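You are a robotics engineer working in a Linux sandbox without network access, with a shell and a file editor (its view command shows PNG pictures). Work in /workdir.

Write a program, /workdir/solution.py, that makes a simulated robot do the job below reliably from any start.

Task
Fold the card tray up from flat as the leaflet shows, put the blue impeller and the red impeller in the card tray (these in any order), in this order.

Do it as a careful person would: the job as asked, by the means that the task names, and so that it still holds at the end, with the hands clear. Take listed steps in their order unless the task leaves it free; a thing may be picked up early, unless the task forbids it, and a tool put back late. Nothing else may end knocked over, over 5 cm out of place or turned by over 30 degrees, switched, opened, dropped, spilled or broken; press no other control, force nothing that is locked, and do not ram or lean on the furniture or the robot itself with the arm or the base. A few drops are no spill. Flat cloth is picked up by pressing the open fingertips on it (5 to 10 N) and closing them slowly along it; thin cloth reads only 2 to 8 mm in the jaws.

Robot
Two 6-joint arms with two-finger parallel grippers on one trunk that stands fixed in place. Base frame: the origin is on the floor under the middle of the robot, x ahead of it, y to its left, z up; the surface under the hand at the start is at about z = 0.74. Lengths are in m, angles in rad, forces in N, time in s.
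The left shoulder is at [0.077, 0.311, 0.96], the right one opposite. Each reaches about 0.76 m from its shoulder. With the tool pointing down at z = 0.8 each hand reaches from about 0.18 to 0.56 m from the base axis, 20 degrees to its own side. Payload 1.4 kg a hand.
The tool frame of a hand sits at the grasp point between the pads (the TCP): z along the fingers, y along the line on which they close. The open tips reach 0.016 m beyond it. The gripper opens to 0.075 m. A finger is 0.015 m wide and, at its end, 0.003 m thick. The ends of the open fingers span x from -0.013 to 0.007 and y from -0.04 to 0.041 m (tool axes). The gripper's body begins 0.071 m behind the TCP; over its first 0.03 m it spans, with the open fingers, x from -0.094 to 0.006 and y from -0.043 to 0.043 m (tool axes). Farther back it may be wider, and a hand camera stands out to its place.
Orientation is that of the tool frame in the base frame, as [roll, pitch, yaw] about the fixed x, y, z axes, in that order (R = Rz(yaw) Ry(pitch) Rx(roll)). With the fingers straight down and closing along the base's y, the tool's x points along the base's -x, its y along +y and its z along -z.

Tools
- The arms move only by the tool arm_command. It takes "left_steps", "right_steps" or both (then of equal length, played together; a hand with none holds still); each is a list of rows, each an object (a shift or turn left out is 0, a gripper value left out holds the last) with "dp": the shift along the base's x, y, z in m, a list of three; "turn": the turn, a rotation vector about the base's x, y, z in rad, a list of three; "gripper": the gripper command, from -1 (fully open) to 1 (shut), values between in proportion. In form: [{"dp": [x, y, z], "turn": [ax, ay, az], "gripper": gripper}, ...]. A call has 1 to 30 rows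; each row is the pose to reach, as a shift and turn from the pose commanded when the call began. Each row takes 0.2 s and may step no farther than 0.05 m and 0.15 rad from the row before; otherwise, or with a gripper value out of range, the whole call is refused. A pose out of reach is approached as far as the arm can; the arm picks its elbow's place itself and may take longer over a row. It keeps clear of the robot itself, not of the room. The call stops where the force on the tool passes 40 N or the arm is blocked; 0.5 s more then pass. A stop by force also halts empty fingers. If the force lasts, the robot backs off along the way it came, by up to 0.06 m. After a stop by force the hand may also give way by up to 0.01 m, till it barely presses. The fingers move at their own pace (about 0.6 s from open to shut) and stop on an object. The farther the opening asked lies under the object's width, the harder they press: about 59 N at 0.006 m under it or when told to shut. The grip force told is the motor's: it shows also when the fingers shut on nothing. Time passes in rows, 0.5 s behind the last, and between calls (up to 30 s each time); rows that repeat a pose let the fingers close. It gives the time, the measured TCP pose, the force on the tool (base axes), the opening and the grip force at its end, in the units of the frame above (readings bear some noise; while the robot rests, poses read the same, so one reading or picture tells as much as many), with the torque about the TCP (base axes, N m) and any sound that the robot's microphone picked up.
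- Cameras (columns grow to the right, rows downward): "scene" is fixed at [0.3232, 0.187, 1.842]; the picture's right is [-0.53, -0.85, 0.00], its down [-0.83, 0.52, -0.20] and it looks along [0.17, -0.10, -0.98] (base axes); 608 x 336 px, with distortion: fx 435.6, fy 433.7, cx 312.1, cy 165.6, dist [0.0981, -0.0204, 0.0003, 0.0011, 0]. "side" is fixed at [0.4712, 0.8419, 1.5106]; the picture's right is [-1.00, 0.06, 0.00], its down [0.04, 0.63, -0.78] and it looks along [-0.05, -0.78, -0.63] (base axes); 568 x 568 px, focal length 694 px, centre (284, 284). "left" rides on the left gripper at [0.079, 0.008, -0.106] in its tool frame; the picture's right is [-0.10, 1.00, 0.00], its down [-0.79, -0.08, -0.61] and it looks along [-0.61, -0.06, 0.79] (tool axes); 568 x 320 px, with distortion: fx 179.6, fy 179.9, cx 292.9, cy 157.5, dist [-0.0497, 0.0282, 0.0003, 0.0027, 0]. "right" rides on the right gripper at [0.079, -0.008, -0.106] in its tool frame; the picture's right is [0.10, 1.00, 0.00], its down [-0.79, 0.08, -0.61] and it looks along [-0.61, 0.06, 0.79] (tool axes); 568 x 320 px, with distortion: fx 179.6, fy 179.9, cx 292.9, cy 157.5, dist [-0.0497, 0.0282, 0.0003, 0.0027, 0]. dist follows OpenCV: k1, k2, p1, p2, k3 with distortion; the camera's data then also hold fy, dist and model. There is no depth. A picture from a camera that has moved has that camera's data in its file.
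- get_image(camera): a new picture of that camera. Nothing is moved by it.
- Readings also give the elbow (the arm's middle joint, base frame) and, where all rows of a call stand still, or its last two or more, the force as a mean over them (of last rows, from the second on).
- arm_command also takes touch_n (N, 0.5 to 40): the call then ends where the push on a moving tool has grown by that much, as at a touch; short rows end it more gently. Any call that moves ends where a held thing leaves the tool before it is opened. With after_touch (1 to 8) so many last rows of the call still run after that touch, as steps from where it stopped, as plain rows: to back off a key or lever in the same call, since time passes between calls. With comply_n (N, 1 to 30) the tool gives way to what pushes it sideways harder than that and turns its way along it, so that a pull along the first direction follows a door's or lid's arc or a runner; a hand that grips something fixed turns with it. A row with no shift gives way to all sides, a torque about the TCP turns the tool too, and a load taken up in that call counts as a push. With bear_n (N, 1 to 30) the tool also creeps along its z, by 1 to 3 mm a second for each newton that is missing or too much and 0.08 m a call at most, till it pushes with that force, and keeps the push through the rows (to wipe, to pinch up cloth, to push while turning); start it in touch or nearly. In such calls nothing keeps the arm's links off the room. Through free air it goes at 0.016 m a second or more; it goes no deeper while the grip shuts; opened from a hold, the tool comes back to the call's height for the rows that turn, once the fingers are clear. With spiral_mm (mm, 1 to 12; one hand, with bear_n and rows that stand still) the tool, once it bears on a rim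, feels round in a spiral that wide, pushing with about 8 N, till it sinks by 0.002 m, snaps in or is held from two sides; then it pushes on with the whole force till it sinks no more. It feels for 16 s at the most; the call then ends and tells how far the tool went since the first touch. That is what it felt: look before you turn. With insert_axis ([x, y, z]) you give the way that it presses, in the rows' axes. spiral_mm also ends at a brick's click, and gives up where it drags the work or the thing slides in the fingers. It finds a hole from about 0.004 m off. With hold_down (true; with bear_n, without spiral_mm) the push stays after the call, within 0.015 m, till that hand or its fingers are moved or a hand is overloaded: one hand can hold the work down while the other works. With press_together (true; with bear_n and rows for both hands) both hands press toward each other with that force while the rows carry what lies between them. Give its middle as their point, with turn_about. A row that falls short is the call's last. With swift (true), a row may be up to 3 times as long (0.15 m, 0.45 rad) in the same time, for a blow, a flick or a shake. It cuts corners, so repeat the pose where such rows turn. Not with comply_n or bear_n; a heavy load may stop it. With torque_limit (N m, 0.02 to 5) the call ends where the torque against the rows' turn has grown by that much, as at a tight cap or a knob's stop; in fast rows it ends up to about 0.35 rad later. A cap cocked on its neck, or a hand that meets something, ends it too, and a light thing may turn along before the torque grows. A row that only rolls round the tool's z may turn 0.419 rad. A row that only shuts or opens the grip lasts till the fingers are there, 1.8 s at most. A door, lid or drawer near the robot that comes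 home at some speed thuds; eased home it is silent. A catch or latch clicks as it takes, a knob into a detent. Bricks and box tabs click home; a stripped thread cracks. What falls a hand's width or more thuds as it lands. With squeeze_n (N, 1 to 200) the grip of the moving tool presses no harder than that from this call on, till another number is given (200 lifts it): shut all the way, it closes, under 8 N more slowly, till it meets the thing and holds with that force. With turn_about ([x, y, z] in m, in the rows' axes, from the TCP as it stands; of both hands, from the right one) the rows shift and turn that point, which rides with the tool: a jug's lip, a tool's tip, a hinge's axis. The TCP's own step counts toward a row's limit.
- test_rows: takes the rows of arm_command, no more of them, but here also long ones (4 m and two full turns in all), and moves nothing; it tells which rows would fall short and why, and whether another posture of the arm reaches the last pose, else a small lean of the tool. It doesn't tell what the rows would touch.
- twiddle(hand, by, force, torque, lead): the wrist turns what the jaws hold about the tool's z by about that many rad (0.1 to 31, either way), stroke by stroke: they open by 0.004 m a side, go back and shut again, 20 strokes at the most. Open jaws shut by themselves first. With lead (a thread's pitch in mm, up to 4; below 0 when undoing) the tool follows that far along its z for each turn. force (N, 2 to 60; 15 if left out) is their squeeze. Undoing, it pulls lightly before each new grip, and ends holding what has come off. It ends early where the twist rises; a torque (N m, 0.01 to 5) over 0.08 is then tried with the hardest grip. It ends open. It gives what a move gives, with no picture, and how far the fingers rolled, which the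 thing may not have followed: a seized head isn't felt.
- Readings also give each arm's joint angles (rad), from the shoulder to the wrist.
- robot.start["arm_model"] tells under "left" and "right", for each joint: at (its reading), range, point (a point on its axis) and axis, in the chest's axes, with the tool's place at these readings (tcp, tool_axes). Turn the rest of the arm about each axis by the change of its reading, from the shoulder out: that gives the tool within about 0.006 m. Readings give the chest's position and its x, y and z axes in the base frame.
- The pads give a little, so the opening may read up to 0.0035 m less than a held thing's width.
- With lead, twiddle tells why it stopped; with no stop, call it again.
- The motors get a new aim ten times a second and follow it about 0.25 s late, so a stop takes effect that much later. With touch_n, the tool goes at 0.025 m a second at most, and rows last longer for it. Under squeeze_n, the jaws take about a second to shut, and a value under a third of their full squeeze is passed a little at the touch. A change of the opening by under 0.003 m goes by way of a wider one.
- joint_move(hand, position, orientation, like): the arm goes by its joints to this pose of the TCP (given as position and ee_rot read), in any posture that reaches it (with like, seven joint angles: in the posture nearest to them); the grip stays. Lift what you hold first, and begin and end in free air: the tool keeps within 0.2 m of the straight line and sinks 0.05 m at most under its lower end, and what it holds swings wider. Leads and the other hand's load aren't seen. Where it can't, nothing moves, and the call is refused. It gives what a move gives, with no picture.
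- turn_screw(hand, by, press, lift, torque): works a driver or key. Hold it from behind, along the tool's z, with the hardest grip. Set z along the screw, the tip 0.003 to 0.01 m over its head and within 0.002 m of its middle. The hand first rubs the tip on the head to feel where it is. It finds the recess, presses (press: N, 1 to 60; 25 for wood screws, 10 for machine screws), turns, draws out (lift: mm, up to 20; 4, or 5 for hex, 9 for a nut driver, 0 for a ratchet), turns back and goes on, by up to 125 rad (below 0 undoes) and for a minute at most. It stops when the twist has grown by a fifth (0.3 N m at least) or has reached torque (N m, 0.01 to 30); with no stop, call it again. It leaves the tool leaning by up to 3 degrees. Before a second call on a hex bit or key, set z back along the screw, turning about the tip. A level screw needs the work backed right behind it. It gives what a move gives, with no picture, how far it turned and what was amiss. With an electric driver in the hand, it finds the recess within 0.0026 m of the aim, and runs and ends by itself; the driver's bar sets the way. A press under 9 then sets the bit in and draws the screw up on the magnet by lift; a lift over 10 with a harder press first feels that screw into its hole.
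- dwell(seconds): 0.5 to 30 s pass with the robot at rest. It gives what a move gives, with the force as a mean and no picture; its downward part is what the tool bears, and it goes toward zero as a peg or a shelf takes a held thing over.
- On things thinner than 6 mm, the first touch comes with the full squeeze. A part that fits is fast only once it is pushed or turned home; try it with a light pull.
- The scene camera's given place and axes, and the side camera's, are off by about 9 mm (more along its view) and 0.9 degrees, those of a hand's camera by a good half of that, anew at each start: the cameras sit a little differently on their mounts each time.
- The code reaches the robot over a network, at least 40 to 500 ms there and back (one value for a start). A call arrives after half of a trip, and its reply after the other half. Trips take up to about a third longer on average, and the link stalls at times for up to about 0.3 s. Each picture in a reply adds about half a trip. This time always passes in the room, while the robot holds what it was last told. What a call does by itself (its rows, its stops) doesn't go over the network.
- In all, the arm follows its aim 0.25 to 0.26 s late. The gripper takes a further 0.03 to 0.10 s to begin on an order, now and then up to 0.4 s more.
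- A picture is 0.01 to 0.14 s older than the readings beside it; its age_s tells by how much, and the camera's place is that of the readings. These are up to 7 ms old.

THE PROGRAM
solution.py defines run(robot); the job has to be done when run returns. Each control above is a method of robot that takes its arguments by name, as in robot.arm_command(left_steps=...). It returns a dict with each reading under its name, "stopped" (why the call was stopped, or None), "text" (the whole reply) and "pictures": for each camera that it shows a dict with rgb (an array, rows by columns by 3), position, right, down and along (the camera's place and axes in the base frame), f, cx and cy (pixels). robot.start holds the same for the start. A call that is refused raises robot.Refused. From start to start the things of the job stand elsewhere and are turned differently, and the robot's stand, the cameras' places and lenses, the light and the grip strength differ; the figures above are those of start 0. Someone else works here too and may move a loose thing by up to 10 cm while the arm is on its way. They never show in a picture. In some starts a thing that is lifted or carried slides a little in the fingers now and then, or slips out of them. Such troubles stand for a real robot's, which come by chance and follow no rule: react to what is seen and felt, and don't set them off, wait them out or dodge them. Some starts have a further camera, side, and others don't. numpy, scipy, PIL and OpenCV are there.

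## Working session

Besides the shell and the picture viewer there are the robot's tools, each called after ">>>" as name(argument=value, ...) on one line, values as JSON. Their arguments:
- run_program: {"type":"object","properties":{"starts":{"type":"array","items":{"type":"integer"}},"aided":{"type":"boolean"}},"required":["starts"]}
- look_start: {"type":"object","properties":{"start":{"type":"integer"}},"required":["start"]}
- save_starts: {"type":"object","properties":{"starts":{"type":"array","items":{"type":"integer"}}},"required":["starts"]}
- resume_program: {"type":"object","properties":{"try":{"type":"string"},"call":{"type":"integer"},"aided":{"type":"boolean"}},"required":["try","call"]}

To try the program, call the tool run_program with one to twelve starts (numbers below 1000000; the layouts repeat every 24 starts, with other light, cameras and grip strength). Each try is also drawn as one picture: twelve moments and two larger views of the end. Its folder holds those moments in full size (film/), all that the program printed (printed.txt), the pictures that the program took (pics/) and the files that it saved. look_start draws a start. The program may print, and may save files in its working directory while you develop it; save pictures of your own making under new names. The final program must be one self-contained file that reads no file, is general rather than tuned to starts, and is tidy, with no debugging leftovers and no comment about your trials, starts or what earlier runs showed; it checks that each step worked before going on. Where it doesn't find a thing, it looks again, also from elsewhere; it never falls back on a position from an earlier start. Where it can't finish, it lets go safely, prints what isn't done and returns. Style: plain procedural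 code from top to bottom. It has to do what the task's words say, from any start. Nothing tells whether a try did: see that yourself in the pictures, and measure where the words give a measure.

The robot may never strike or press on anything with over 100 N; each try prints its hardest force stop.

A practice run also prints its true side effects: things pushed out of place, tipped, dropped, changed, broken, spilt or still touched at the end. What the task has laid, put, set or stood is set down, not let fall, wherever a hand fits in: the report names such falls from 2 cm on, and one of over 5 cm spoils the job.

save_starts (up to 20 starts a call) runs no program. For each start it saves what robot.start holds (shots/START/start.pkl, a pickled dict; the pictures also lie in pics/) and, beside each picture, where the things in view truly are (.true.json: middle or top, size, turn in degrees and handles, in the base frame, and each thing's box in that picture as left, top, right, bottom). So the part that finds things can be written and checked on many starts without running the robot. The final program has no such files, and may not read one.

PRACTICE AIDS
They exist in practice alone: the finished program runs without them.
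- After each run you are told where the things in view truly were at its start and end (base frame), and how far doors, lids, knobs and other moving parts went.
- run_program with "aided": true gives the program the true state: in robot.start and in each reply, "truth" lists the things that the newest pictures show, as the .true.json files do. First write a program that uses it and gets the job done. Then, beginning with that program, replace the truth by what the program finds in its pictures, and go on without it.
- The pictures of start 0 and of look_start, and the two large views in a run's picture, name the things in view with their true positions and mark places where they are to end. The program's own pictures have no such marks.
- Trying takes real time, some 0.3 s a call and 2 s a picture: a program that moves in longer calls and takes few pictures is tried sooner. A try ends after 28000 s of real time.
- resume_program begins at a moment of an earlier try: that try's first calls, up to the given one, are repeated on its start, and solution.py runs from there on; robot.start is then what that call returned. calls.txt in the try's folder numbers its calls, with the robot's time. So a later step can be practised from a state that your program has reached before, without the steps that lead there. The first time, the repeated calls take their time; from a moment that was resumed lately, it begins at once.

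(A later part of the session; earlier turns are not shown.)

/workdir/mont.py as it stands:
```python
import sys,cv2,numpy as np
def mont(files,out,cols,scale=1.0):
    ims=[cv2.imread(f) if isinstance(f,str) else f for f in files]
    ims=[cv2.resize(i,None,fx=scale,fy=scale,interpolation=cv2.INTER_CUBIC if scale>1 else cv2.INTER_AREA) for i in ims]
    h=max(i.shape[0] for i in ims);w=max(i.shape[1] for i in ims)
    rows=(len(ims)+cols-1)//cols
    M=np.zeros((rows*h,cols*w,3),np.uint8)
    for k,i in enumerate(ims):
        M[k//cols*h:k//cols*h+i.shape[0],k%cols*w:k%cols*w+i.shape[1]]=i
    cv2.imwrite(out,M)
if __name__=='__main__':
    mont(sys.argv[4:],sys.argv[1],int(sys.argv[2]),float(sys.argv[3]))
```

View /workdir/v/a.png

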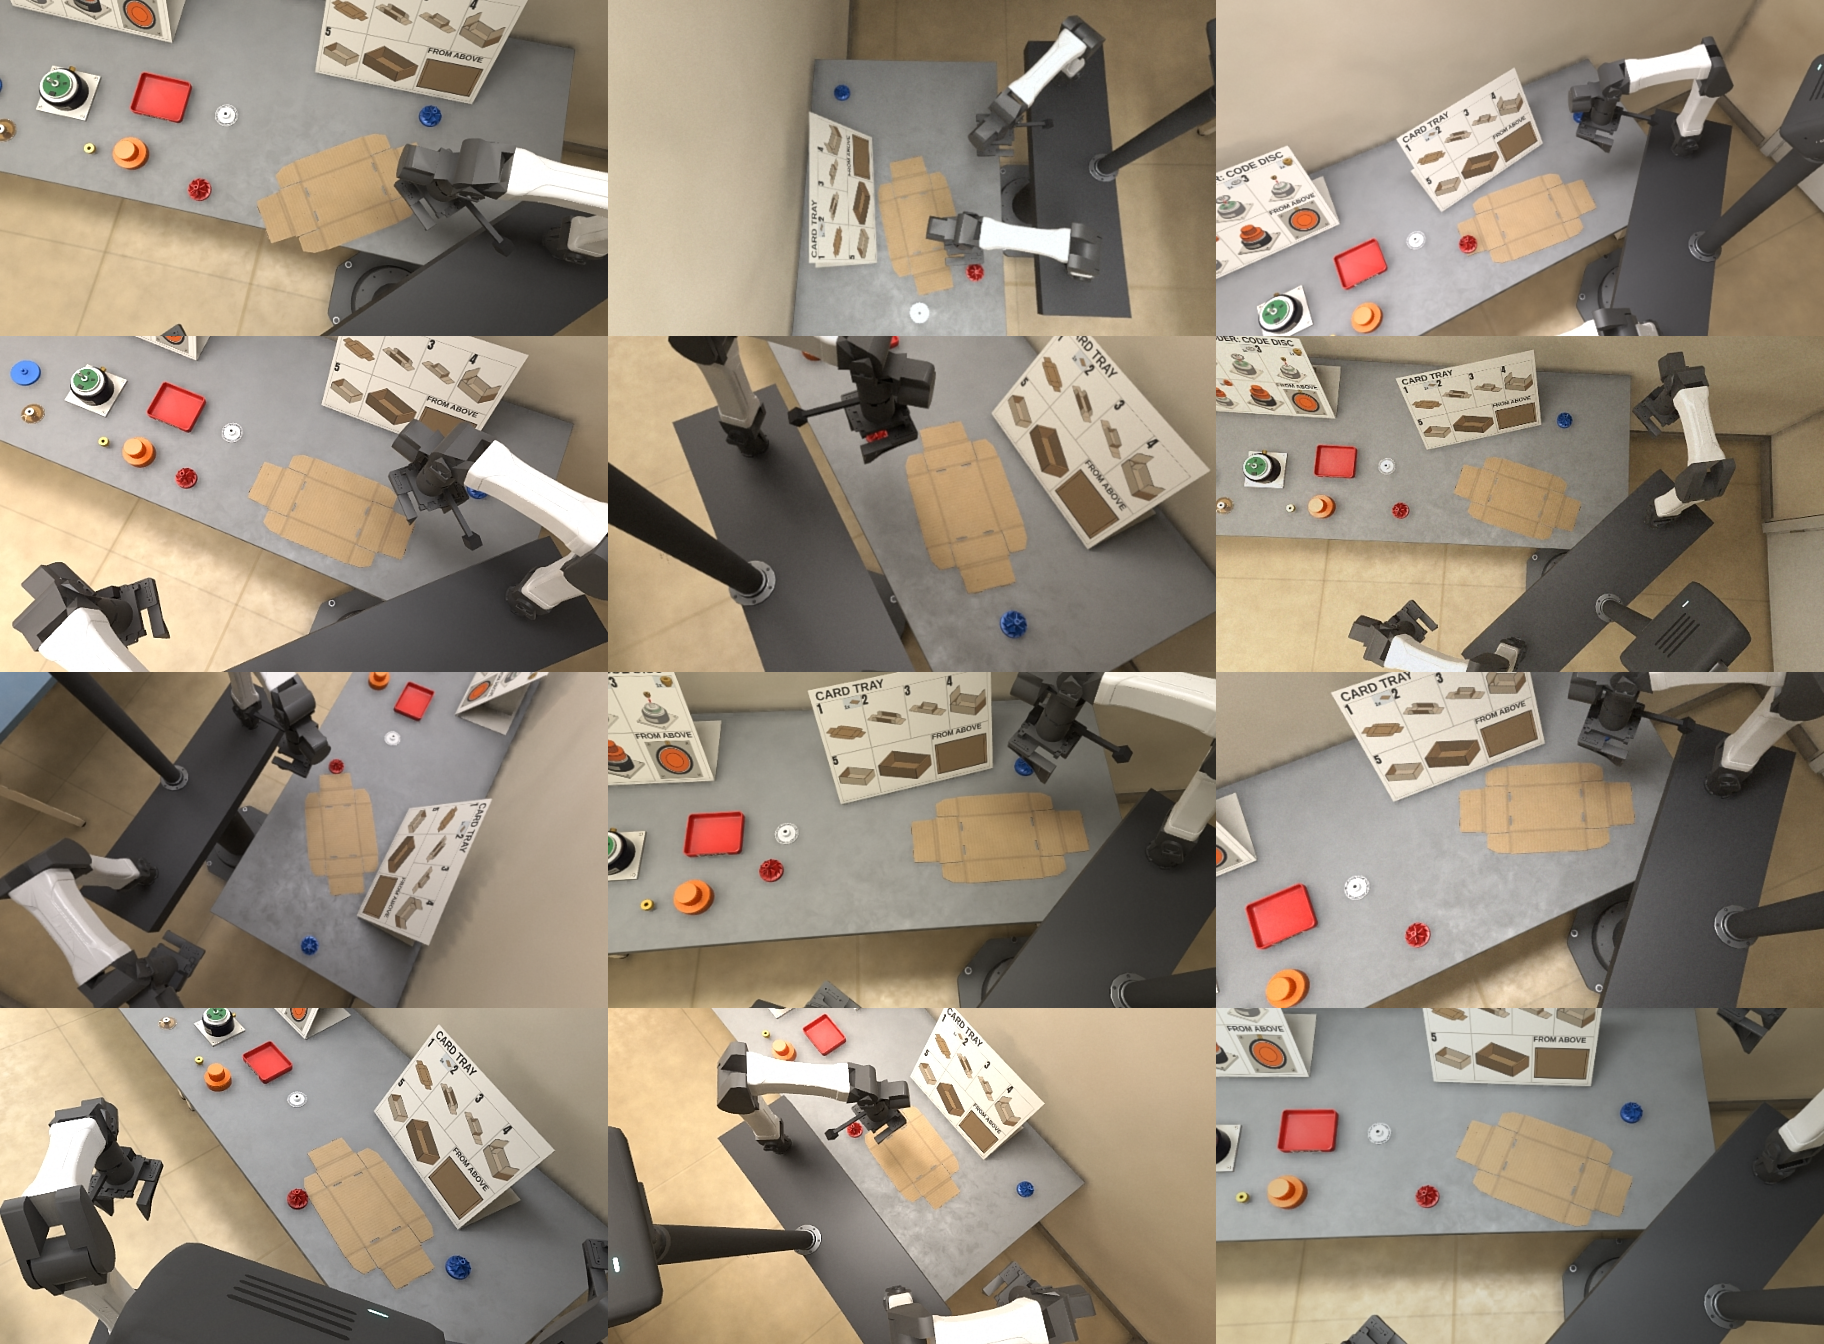

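View /workdir/v/c.png

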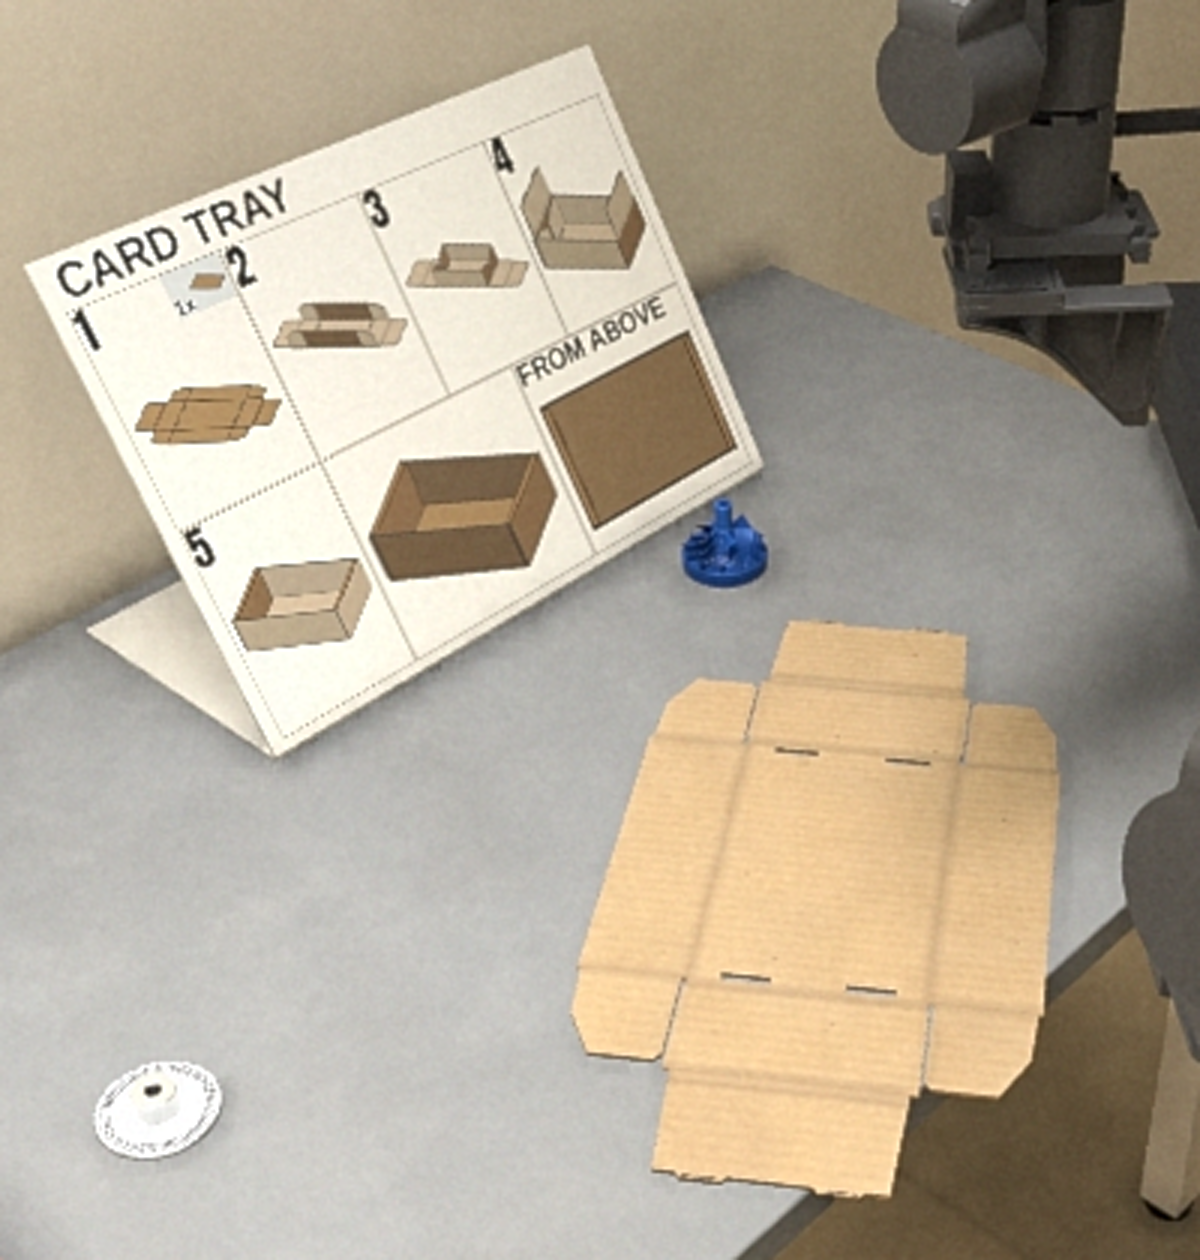

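View /workdir/v/b.png

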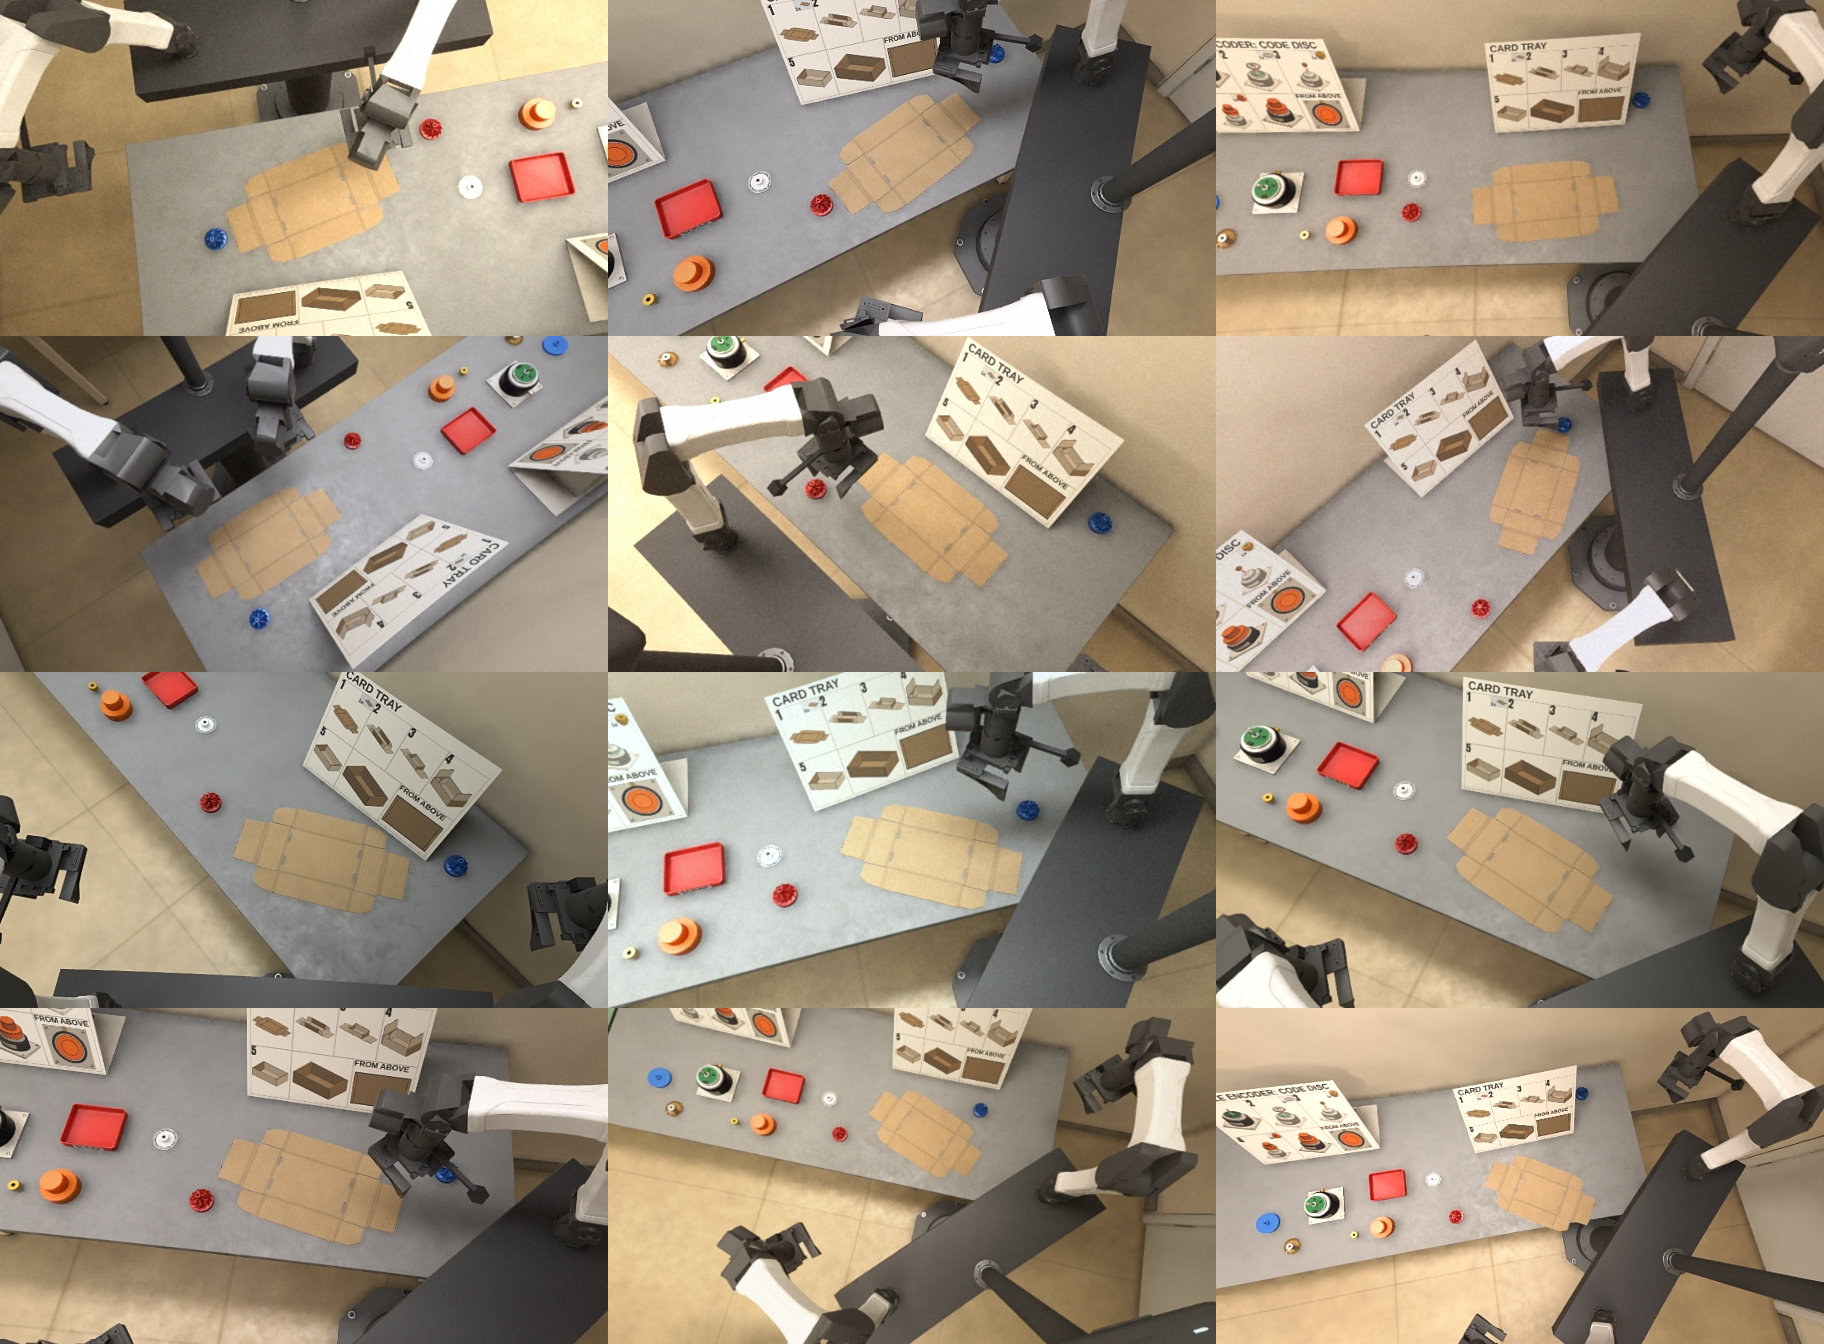

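```bash
cd /workdir; python3 - <<'E'
import json,pickle,numpy as np
acc={}
for s in range(24):
    t=json.load(open(f'shots/{s}/pics/000_scene.true.json'))['things']
    d={x['name']:x for x in t}
    c=np.array(d['card tray']['centre']);y=np.radians(d['card tray']['yaw'])
    try:
        a=np.array(d['card tray right inner wall']['centre'])-np.array(d['card tray left inner wall']['centre']);y=np.arctan2(a[1],a[0])
    except: continue
    R=np.array([[np.cos(y),np.sin(y),0],[-np.sin(y),np.cos(y),0],[0,0,1]])
    for n,x in d.items():
        if 'card tray ' in n:
            for k in ('centre','pivot','top'):
                if k in x: acc.setdefault((n,k),[]).append(R@(np.array(x[k])-c))
            if 'handles' in x: acc.setdefault((n,'h'),[]).append(R@(np.array(x['handles'][0])-c))
for k,v in sorted(acc.items()): print(k,np.round(np.mean(v,0)*1000,1),np.round(np.std(v,0)*1000,1),len(v))
E
python3 mont.py v/d.png 4 0.8 $(for i in $(seq 0 11); do echo shots/$i/pics/000_side.png; done)
```

```text
('card tray back wall', 'centre') [ 0.1 90.6  0. ] [0.5 0.4 0. ] 9
('card tray back wall', 'pivot') [ 0.1 61.8  0. ] [0.4 0.5 0. ] 9
('card tray front wall', 'centre') [  0.1 -90.4   0. ] [0.3 0.5 0. ] 9
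('card tray front wall', 'pivot') [ -0.2 -61.4   0. ] [0.4 0.5 0. ] 9
('card tray inside', 'top') [-0.1  3.9  2. ] [0.4 0.4 0. ] 10
('card tray left back ear', 'centre') [-122.3   89.3    0. ] [0.3 0.5 0. ] 9
('card tray left back ear', 'h') [-144.5   85.3    0. ] [0.4 0.4 0. ] 9
('card tray left back ear', 'pivot') [-94.8  91.3   0. ] [0.4 0.5 0. ] 9
('card tray left front ear', 'centre') [-122.3  -89.2    0. ] [0.4 0.5 0. ] 9
('card tray left front ear', 'h') [-144.6  -85.2    0. ] [0.4 0.4 0. ] 9
('card tray left front ear', 'pivot') [-95.  -91.1   0. ] [0.5 0.5 0. ] 9
('card tray left inner wall', 'centre') [-191.7   -0.     0. ] [0.4 0.4 0. ] 10
('card tray left inner wall', 'h') [-212.2    0.     0. ] [0.4 0.4 0. ] 10
('card tray left inner wall', 'pivot') [-163.2    0.2    0. ] [0.3 0.4 0. ] 10
('card tray left outer wall', 'centre') [-127.4    0.     0. ] [0.4 0.3 0. ] 9
('card tray left outer wall', 'pivot') [-98.3   0.1   0. ] [0.4 0.6 0. ] 9
('card tray left wall top', 'centre') [-160.   -0.    0.] [0.3 0.5 0. ] 9
('card tray left wall top', 'pivot') [-1.564e+02  1.000e-01  0.000e+00] [0.5 0.5 0. ] 9
('card tray right back ear', 'centre') [122.3  89.3   0. ] [0.5 0.3 0. ] 6
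('card tray right back ear', 'h') [144.5  85.2   0. ] [0.5 0.5 0. ] 6
('card tray right back ear', 'pivot') [94.9 91.2  0. ] [0.3 0.2 0. ] 6
('card tray right front ear', 'centre') [122.3 -89.2   0. ] [0.4 0.5 0. ] 10
('card tray right front ear', 'h') [144.2 -85.2   0. ] [0.3 0.4 0. ] 10
('card tray right front ear', 'pivot') [ 94.8 -91.2   0. ] [0.4 0.5 0. ] 10
('card tray right inner wall', 'centre') [191.7  -0.    0. ] [0.4 0.4 0. ] 10
('card tray right inner wall', 'h') [212.3  -0.    0. ] [0.4 0.4 0. ] 10
('card tray right inner wall', 'pivot') [ 1.63e+02 -1.00e-01  0.00e+00] [0.5 0.4 0. ] 10
('card tray right outer wall', 'centre') [ 1.276e+02 -1.000e-01  0.000e+00] [0.3 0.2 0. ] 10
('card tray right outer wall', 'pivot') [98.1  0.   0. ] [0.3 0.4 0. ] 10
('card tray right wall top', 'centre') [159.7  -0.    0. ] [0.4 0.4 0. ] 10
('card tray right wall top', 'pivot') [156.4   0.    0. ] [0.3 0.4 0. ] 10
```

View /workdir/v/d.png

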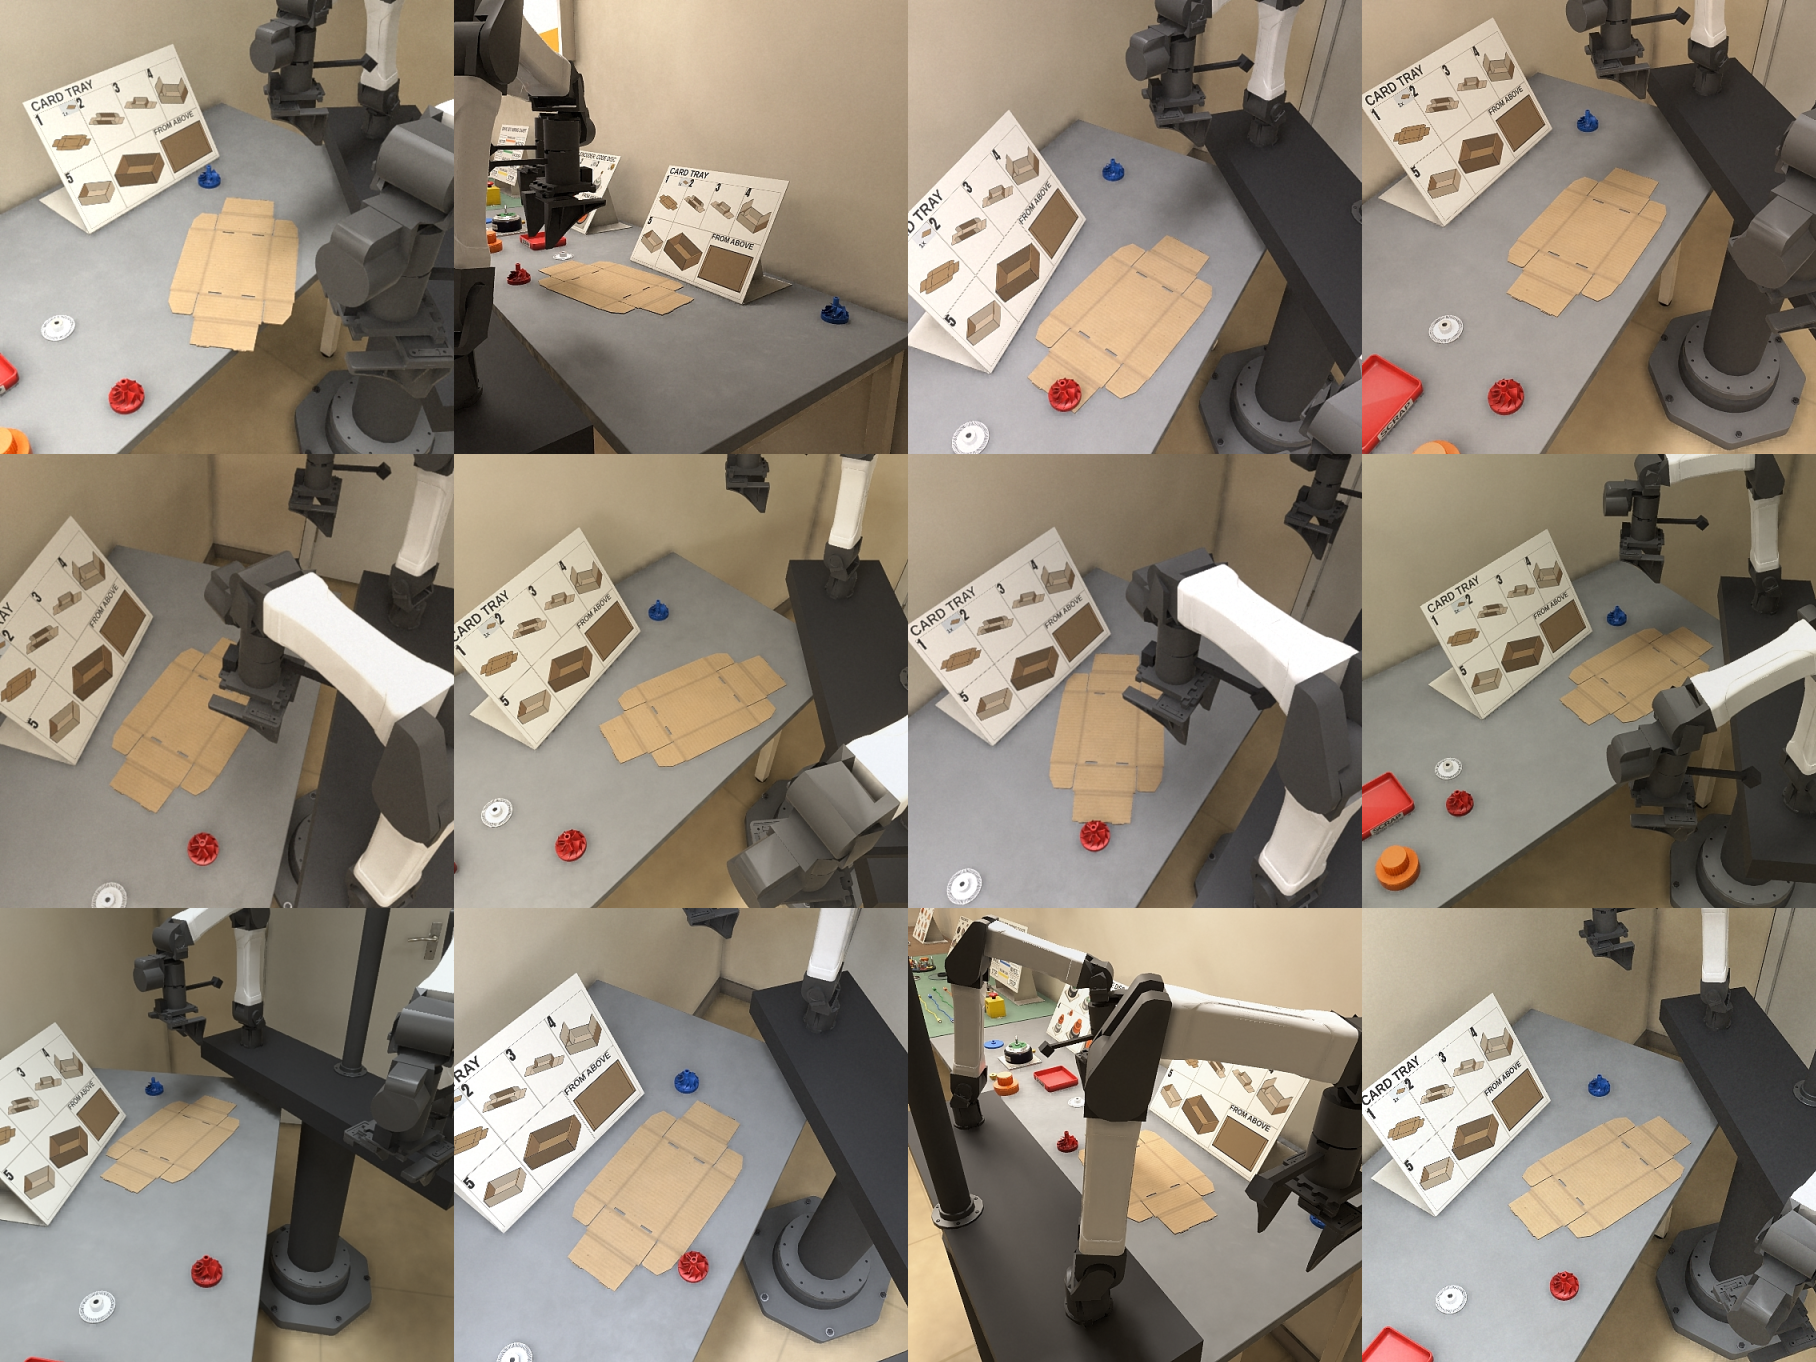

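```bash
cd /workdir; mkdir -p dev; cat > dev/base.py <<'E'
import numpy as np, cv2, pickle, time
from scipy.spatial.transform import Rotation as Rot
np.set_printoptions(precision=4,suppress=True,linewidth=200)
S={}
LOG=[]
def note(r,tag=''):
    S['r']=r
    LOG.append({k:v for k,v in r.items() if k!='pictures'}|{'tag':tag,'cams':{c:{a:b for a,b in p.items() if a!='rgb'} for c,p in r.get('pictures',{}).items()}})
    return r
def pose(h):
    r=S['r']
    return np.array(r[h+'_position']),Rot.from_euler('xyz',r[h+'_ee_rot']).as_matrix()
def init(robot):
    S['robot']=robot; note(robot.start,'start')
    S['cmd']={h:pose(h) for h in('left','right')}
def rows_to(h,p,R,g=None,n=None,step=0.04):
    p0,R0=S['cmd'][h]
    d=np.array(p)-p0; w=Rot.from_matrix(R@R0.T).as_rotvec()
    n=n or max(1,int(np.ceil(max(np.linalg.norm(d)/step,np.linalg.norm(w)/0.13))))
    rows=[{'dp':list(d*k/n),'turn':list(w*k/n)} for k in range(1,n+1)]
    if g is not None:
        for r in rows:r['gripper']=g
    return rows
def go(h,p,R,g=None,n=None,step=0.04,**kw):
    rows=rows_to(h,p,R,g,n,step)
    r=S['robot'].arm_command(**{h+'_steps':rows},**kw)
    note(r,'go'); S['cmd'][h]=(np.array(p),R)
    q,Q=pose(h)
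    print(h,'t',r['clock'],'cmd',np.array(p),'err',(q-p)*1000,'rot',np.degrees(Rot.from_matrix(Q@R.T).as_rotvec()),'F',r[h+'_ft_force'],r['stopped'])
    return r
def toolR(yaw=0,pitch=0,roll=0):
    return (Rot.from_euler('z',yaw,degrees=True)*Rot.from_euler('y',-pitch,degrees=True)*Rot.from_euler('x',roll,degrees=True)).as_matrix()@np.diag([-1.,1,-1])
def snap(c,name=None):
    r=S['robot'].get_image(camera=c); LOG.append({'tag':'img'+c,**{k:v for k,v in r.items() if k!='pictures'}})
    return r
def done():
    pickle.dump(LOG,open('log.pkl','wb'))
E
cat > dev/e1.py <<'E'
def run(robot):
    init(robot)
    t=time.time()
    r=go('right',[0.35,-0.05,0.90],toolR(30))
    print(time.time()-t, r.keys()); print(r['text']); print(list(r['pictures']))
    t=time.time()
    r=snap('right'); print(time.time()-t,r.keys()); print(r['text'])
    r=go('right',[0.35,-0.05,0.90],toolR(30),g=1,n=4)
    snap('right'); snap('side')
    r=go('right',[0.35,-0.05,0.90],toolR(-30),g=1)
    snap('right'); snap('side')
    r=go('right',[0.35,-0.05,0.90],toolR(90),g=1)
    snap('right'); snap('side')
    r=go('right',[0.35,-0.05,0.90],toolR(90),g=-1,n=4)
    snap('right'); snap('side')
    r=go('right',[0.38,-0.02,0.80],toolR(30),g=1)
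    snap('right')
    for z in (0.77,0.76,0.755,0.75,0.745,0.74,0.735):
        r=go('right',[0.38,-0.02,z],toolR(30),g=1,n=2)
    snap('right'); snap('side')
    for z in (0.745,0.755,0.765,0.78,0.85):
        r=go('right',[0.38,-0.02,z],toolR(30),g=1,n=2)
    print(robot.test_rows(right_steps=[{'dp':[0.3,0,0]}])['text'])
    done()
E
cat dev/base.py dev/e1.py > solution.py
```

```text
(no output)
```

>>> run_program(starts=[0], aided=true)

```text
start 0: the program ran to its end; ended at 28 s after 31 calls; force stops 0; side effects: none; picture: runs/003_start0/film.png
truly, at the start (base frame, m): card tray middle [0.408, 0.009, 0.741], turned -102.0 degrees; blue impeller middle [0.457, -0.286, 0.763], turned -54.0 degrees; card tray inside top [0.411, 0.009, 0.743], turned -102.0 degrees; red impeller middle [0.606, 0.317, 0.763], turned 163.0 degrees; card tray right front ear middle [0.296, -0.093, 0.741], turned to 0.0 degrees (shut 90.0, open 0.0); card tray front wall middle [0.319, 0.027, 0.741], turned to 0.0 degrees (shut 90.0, open 0.0); card tray right outer wall middle [0.382, -0.116, 0.741], turned to 0.0 degrees (shut 90.0, open 0.0); card tray right wall top middle [0.376, -0.147, 0.741], turned to 0.0 degrees (shut 90.0, open 0.0); card tray right inner wall middle [0.369, -0.178, 0.741], turned to 0.0 degrees (shut 90.0, open 0.0); card tray right back ear middle [0.471, -0.128, 0.741], turned to 0.0 degrees (shut 90.0, open 0.0); card tray left front ear middle [0.345, 0.147, 0.741], turned to 0.0 degrees (shut 90.0, open 0.0); card tray back wall middle [0.496, -0.009, 0.741], turned to 0.0 degrees (shut 90.0, open 0.0); card tray left outer wall middle [0.433, 0.134, 0.741], turned to 0.0 degrees (shut 90.0, open 0.0); card tray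 left wall top middle [0.439, 0.166, 0.741], turned to 0.0 degrees (shut 90.0, open 0.0); card tray left back ear middle [0.519, 0.111, 0.741], turned to 0.0 degrees (shut 90.0, open 0.0); card tray left inner wall middle [0.446, 0.197, 0.741], turned to 0.0 degrees (shut 90.0, open 0.0)
truly, at the end (base frame, m): card tray middle [0.407, 0.009, 0.741], turned -102.0 degrees; blue impeller middle [0.457, -0.286, 0.763], turned -54.0 degrees; card tray inside top [0.411, 0.009, 0.743], turned -102.0 degrees; red impeller middle [0.606, 0.317, 0.763], turned 163.0 degrees; card tray front wall middle [0.319, 0.027, 0.742], turned to 0.0 degrees (shut 90.0, open 0.0); card tray right outer wall middle [0.382, -0.116, 0.742], turned to 0.0 degrees (shut 90.0, open 0.0); card tray right front ear middle [0.296, -0.093, 0.742], turned to 0.0 degrees (shut 90.0, open 0.0); card tray back wall middle [0.496, -0.009, 0.741], turned to 0.0 degrees (shut 90.0, open 0.0); card tray right wall top middle [0.376, -0.147, 0.742], turned to -0.0 degrees (shut 90.0, open 0.0); card tray right back ear middle [0.47, -0.128, 0.742], turned to 0.0 degrees (shut 90.0, open 0.0); card tray right inner wall middle [0.369, -0.179, 0.742], turned to -0.0 degrees (shut 90.0, open 0.0); card tray left outer wall middle [0.433, 0.134, 0.742], turned to 0.0 degrees (shut 90.0, open 0.0); card tray left front ear middle [0.344, 0.147, 0.742], turned to 0.0 degrees (shut 90.0, open 0.0); card tray left back ear middle [0.519, 0.111, 0.741], turned to -0.0 degrees (shut 90.0, open 0.0); card tray left wall top middle [0.439, 0.166, 0.742], turned to -0.0 degrees (shut 90.0, open 0.0); card tray left inner wall middle [0.446, 0.197, 0.742], turned to -0.0 degrees (shut 90.0, open 0.0)
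truly, parts that move: card tray right front ear turns from 90 (shut) to 0 (open) degrees: 0 at the start, 0 to 0 on the way, 0 at the end; card tray front wall turns from 90 (shut) to 0 (open) degrees: 0 at the start, 0 to 0 on the way, 0 at the end; card tray right outer wall turns from 90 (shut) to 0 (open) degrees: 0 at the start, 0 to 0 on the way, 0 at the end; card tray right wall top turns from 90 (shut) to 0 (open) degrees: 0 at the start, 0 to 0 on the way, -0 at the end; card tray right inner wall turns from 90 (shut) to 0 (open) degrees: 0 at the start, 0 to 0 on the way, -0 at the end; card tray right back ear turns from 90 (shut) to 0 (open) degrees: 0 at the start, 0 to 0 on the way, 0 at the end; card tray left front ear turns from 90 (shut) to 0 (open) degrees: 0 at the start, 0 to 0 on the way, 0 at the end; card tray back wall turns from 90 (shut) to 0 (open) degrees: 0 at the start, 0 to 0 on the way, 0 at the end
 -0.04]
right_finger_gap: 0.0749
right_finger_force: 0.0
right_joint angles: [0.695, 0.623, 0.0, 1.312, 1.213, 1.569, 0.18]
right_elbow: [0.194, -0.1889, 1.1741]
right joints allow a turn about the tool's z of: [1.92, -2.269]
chest position: [0.0001, 0.0, 0.9599]
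chest axes: [[1.0, 0.0, 0.0], [0.0, 1.0, 0.0], [0.0, 0.0, 1.0]]
[]
2.2699456214904785 dict_keys(['stopped', 'text', 'taken', 'truth', 'pictures'])
taken
right t 3.6 cmd [ 0.35 -0.05  0.9 ] err [-2.1  0.3  2.4] rot [ 0.0219  0.1448 -0.115 ] F [-1.3, -0.5, -1.1] None
right t 6.3 cmd [ 0.35 -0.05  0.9 ] err [-0.8  1.8 -3.7] rot [-0.3781  0.6776  0.5756] F [0.4, 0.4, -0.3] None
right t 10.6 cmd [ 0.35 -0.05  0.9 ] err [ 1.1 -1.1 -3.9] rot [-0.5113  0.6106 -0.8165] F [1.1, 1.0, -0.9] None
right t 12.8 cmd [ 0.35 -0.05  0.9 ] err [ 0.   0.  -3.4] rot [-0.399   0.494  -0.4718] F [1.3, 1.6, 0.0] None
right t 15.5 cmd [ 0.38 -0.02  0.8 ] err [-2.9 -0.7  2.8] rot [-0.107   0.1366  0.6872] F [-4.6, -3.2, 1.0] None
right t 16.6 cmd [ 0.38 -0.02  0.77] err [2.4 4.2 6.9] rot [ 0.6404 -0.6875  0.6315] F [-0.3, 0.2, 1.2] None
right t 17.6 cmd [ 0.38 -0.02  0.76] err [1.2 3.1 6.7] rot [ 0.4253 -0.5479  0.5159] F [-2.3, -1.6, 1.3] None
right t 18.6 cmd [ 0.38  -0.02   0.755] err [1.5 3.3 6.2] rot [ 0.4253 -0.5479  0.5159] F [0.8, 1.4, 0.9] None
right t 19.6 cmd [ 0.38 -0.02  0.75] err [ 1.8  3.3 10.7] rot [ 0.582  -0.5891  0.5167] F [0.3, 0.9, 3.2] None
right t 20.7 cmd [ 0.38  -0.02   0.745] err [ 1.9  3.5 15.6] rot [ 0.582  -0.5891  0.5167] F [-0.7, -0.7, 5.5] None
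right t 21.6 cmd [ 0.38 -0.02  0.74] err [ 1.9  3.6 20.3] rot [ 0.5814 -0.5897  0.4022] F [-0.9, -0.7, 7.7] None
right t 22.7 cmd [ 0.38  -0.02   0.735] err [ 1.8  3.5 25.1] rot [ 0.5814 -0.5897  0.4022] F [-0.4, -1.0, 8.5] None
right t 24.0 cmd [ 0.38  -0.02   0.745] err [ 1.9  3.4 15.6] rot [ 0.5814 -0.5897  0.4022] F [0.4, -0.9, 5.2] None
right t 25.0 cmd [ 0.38  -0.02   0.755] err [2.  3.2 6. ] rot [ 0.5814 -0.5897  0.4022] F [-0.4, -0.1, 2.9] None
right t 26.0 cmd [ 0.38  -0.02   0.765] err [-0.6  1.  -2.7] rot [0.0212 0.1449 0.4006] F [-0.1, 0.8, -0.5] None
right t 27.0 cmd [ 0.38 -0.02  0.78] err [ -5.3  -3.  -10.1] rot [-0.7706  1.1426  0.4018] F [-0.2, 0.7, -0.5] None
right t 28.0 cmd [ 0.38 -0.02  0.85] err [-2.9 -1.6 -9.4] rot [-0.6274  0.8943  0.5162] F [-2.0, -0.7, -1.5] None
right hand would fall short: row 1 (row 1: joint 4 at its end (1 is at the shoulder); short by 0.235 m and 0.0 rad; no clear posture reaches the last pose from here)
```

```bash
cd /workdir/runs/003_start0; ls . pics film; head -30 printed.txt; cat calls.txt; cat pics/*right.json | head -3; ls /workdir
```

```text
.:
calls.txt
film
film.png
log.pkl
pics
printed.txt
solution.py

film:
00_0s.png
01_0s.png
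02_6s.png
03_6s.png
04_13s.png
05_13s.png
06_19s.png
07_19s.png
08_24s.png
09_24s.png
10_28s.png
11_28s.png

pics:
000_left.json
000_left.png
000_right.json
000_right.png
000_scene.json
000_scene.png
000_side.json
000_side.png
002_right.json
002_right.png
004_right.json
004_right.png
005_side.json
005_side.png
008_right.json
008_right.png
009_side.json
009_side.png
011_right.json
011_right.png
012_side.json
012_side.png
015_right.json
015_right.png
016_side.json
016_side.png
018_right.json
018_right.png
027_right.json
027_right.png
028_side.json
028_side.png
right t 1.4 cmd [ 0.35 -0.05  0.9 ] err [-4.  -0.9  3.1] rot [-0.1199  0.3934 -0.459 ] F [-2.3, -1.5, -0.6] None
1.6117305755615234 dict_keys(['stopped', 'text', 'clock', 'left_position', 'left_ee_rot', 'left_ft_force', 'left_wrist_torque', 'left_finger_gap', 'left_finger_force', 'left_joint angles', 'left_elbow', 'right_position', 'right_ee_rot', 'right_ft_force', 'right_wrist_torque', 'right_finger_gap', 'right_finger_force', 'right_joint angles', 'right_elbow', "right joints allow a turn about the tool's z of", 'chest position', 'chest axes', 'truth', 'pictures'])
clock: 1.4
left_position: [0.257, 0.4658, 1.0181]
left_ee_rot: [3.129, -0.002, -3.137]
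left_ft_force: [0.0, -0.1, -0.6]
left_wrist_torque: [-0.05, 0.02, -0.01]
left_finger_gap: 0.0749
left_finger_force: 0.1
left_joint angles: [-0.597, 0.082, 0.0, 1.59, 1.464, 1.583, -0.592]
left_elbow: [0.0939, 0.323, 1.2229]
right_position: [0.346, -0.0509, 0.9031]
right_ee_rot: [3.14, -0.007, -2.626]
right_ft_force: [-2.3, -1.5, -0.6]
right_wrist_torque: [0.01, 0.02, -0.04]
right_finger_gap: 0.0749
right_finger_force: 0.0
right_joint angles: [0.695, 0.623, 0.0, 1.312, 1.213, 1.569, 0.18]
right_elbow: [0.194, -0.1889, 1.1741]
right joints allow a turn about the tool's z of: [1.92, -2.269]
chest position: [0.0001, 0.0, 0.9599]
chest axes: [[1.0, 0.0, 0.0], [0.0, 1.0, 0.0], [0.0, 0.0, 1.0]]
[]
2.2699456214904785 dict_keys(['stopped', 'text', 'taken', 'truth', 'pictures'])
taken
right t 3.6 cmd [ 0.35 -0.05  0.9 ] err [-2.1  0.3  2.4] rot [ 0.0219  0.1448 -0.115 ] F [-1.3, -0.5, -1.1] None
right t 6.3 cmd [ 0.35 -0.05  0.9 ] err [-0.8  1.8 -3.7] rot [-0.3781  0.6776  0.5756] F [0.4, 0.4, -0.3] None
right t 10.6 cmd [ 0.35 -0.05  0.9 ] err [ 1.1 -1.1 -3.9] rot [-0.5113  0.6106 -0.8165] F [1.1, 1.0, -0.9] None
right t 12.8 cmd [ 0.35 -0.05  0.9 ] err [ 0.   0.  -3.4] rot [-0.399   0.494  -0.4718] F [1.3, 1.6, 0.0] None
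right t 15.5 cmd [ 0.38 -0.02  0.8 ] err [-2.9 -0.7  2.8] rot [-0.107   0.1366  0.6872] F [-4.6, -3.2, 1.0] None
1 1.4 s arm_command
2 1.5 s get_image
3 3.6 s arm_command
4 3.7 s get_image
5 3.9 s get_image
6 6.3 s arm_command
7 6.4 s get_image
8 6.6 s get_image
9 10.6 s arm_command
10 10.7 s get_image
11 10.9 s get_image
12 12.8 s arm_command
13 12.8 s get_image
14 13.0 s get_image
15 15.5 s arm_command
16 15.6 s get_image
17 16.6 s arm_command
18 17.6 s arm_command
19 18.6 s arm_command
20 19.6 s arm_command
21 20.7 s arm_command
22 21.6 s arm_command
23 22.7 s arm_command
24 22.8 s get_image
25 22.9 s get_image
26 24.0 s arm_command
27 25.0 s arm_command
28 26.0 s arm_command
29 27.0 s arm_command
30 28.0 s arm_command
31 28.1 s test_rows
{"position": [0.1796, -0.0957, 1.1005], "right": [-0.1027, 0.9947, 0.0088], "down": [0.7874, 0.0759, 0.6117], "along": [0.6078, 0.0697, -0.7911], "f": 179.6, "cx": 292.9, "cy": 157.5, "fy": 179.9, "dist": [-0.0497, 0.0282, 0.0003, 0.0027, 0], "model": "radial", "age_s": 0.018}{"position": [0.2825, -0.0971, 1.0093], "right": [-0.5744, 0.8186, 0.0022], "down": [0.6518, 0.4557, 0.6061], "along": [0.4952, 0.3496, -0.7954], "f": 179.6, "cx": 292.9, "cy": 157.5, "fy": 179.9, "dist": [-0.0497, 0.0282, 0.0003, 0.0027, 0], "model": "radial", "age_s": 0.046}{"position": [0.2844, -0.0969, 1.0081], "right": [-0.5791, 0.8152, 0.0028], "down": [0.6464, 0.4571, 0.6108], "along": [0.4967, 0.3556, -0.7917], "f": 179.6, "cx": 292.9, "cy": 157.5, "fy": 179.9, "dist": [-0.0497, 0.0282, 0.0003, 0.0027, 0], "model": "radial", "age_s": 0.015}{"position": [0.2786, -0.016, 1.0023], "right": [0.4055, 0.9141, -0.0116], "down": [0.7302, -0.3163, 0.6055], "along": [0.5497, -0.254, -0.7958], "f": 179.6, "cx": 292.9, "cy": 157.5, "fy": 179.9, "dist": [-0.0497, 0.0282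, 0.0003, 0.0027, 0], "model": "radial", "age_s": 0.043}{"position": [0.3602, -0.1308, 1.0024], "right": [-0.9965, -0.0825, 0.0133], "down": [-0.0576, 0.7934, 0.6058], "along": [-0.0606, 0.603, -0.7955], "f": 179.6, "cx": 292.9, "cy": 157.5, "fy": 179.9, "dist": [-0.0497, 0.0282, 0.0003, 0.0027, 0], "model": "radial", "age_s": 0.021}{"position": [0.3593, -0.1294, 1.0024], "right": [-0.9961, -0.0881, 0.0101], "down": [-0.064, 0.7925, 0.6065], "along": [-0.0615, 0.6034, -0.795], "f": 179.6, "cx": 292.9, "cy": 157.5, "fy": 179.9, "dist": [-0.0497, 0.0282, 0.0003, 0.0027, 0], "model": "radial", "age_s": 0.037}{"position": [0.3143, -0.0683, 0.9089], "right": [-0.5907, 0.8069, 0.0005], "down": [0.6407, 0.4686, 0.6082], "along": [0.4906, 0.3596, -0.7937], "f": 179.6, "cx": 292.9, "cy": 157.5, "fy": 179.9, "dist": [-0.0497, 0.0282, 0.0003, 0.0027, 0], "model": "radial", "age_s": 0.018}{"position": [0.3175, -0.0653, 0.8643], "right": [-0.5875, 0.8092, 0.0023], "down": [0.6344, 0.4589, 0.622], "along": [0.5023, 0.3669, -0.783], "f": 179.6, "cx": 292.9, "cy": 157.5, "fy": 179.9, "dist": [-0.0497, 0.0282, 0.0003, 0.0027, 0], "model": "radial", "age_s": 0.032}dev
mont.py
pics
runs
shots
solution.py
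start0
v
```

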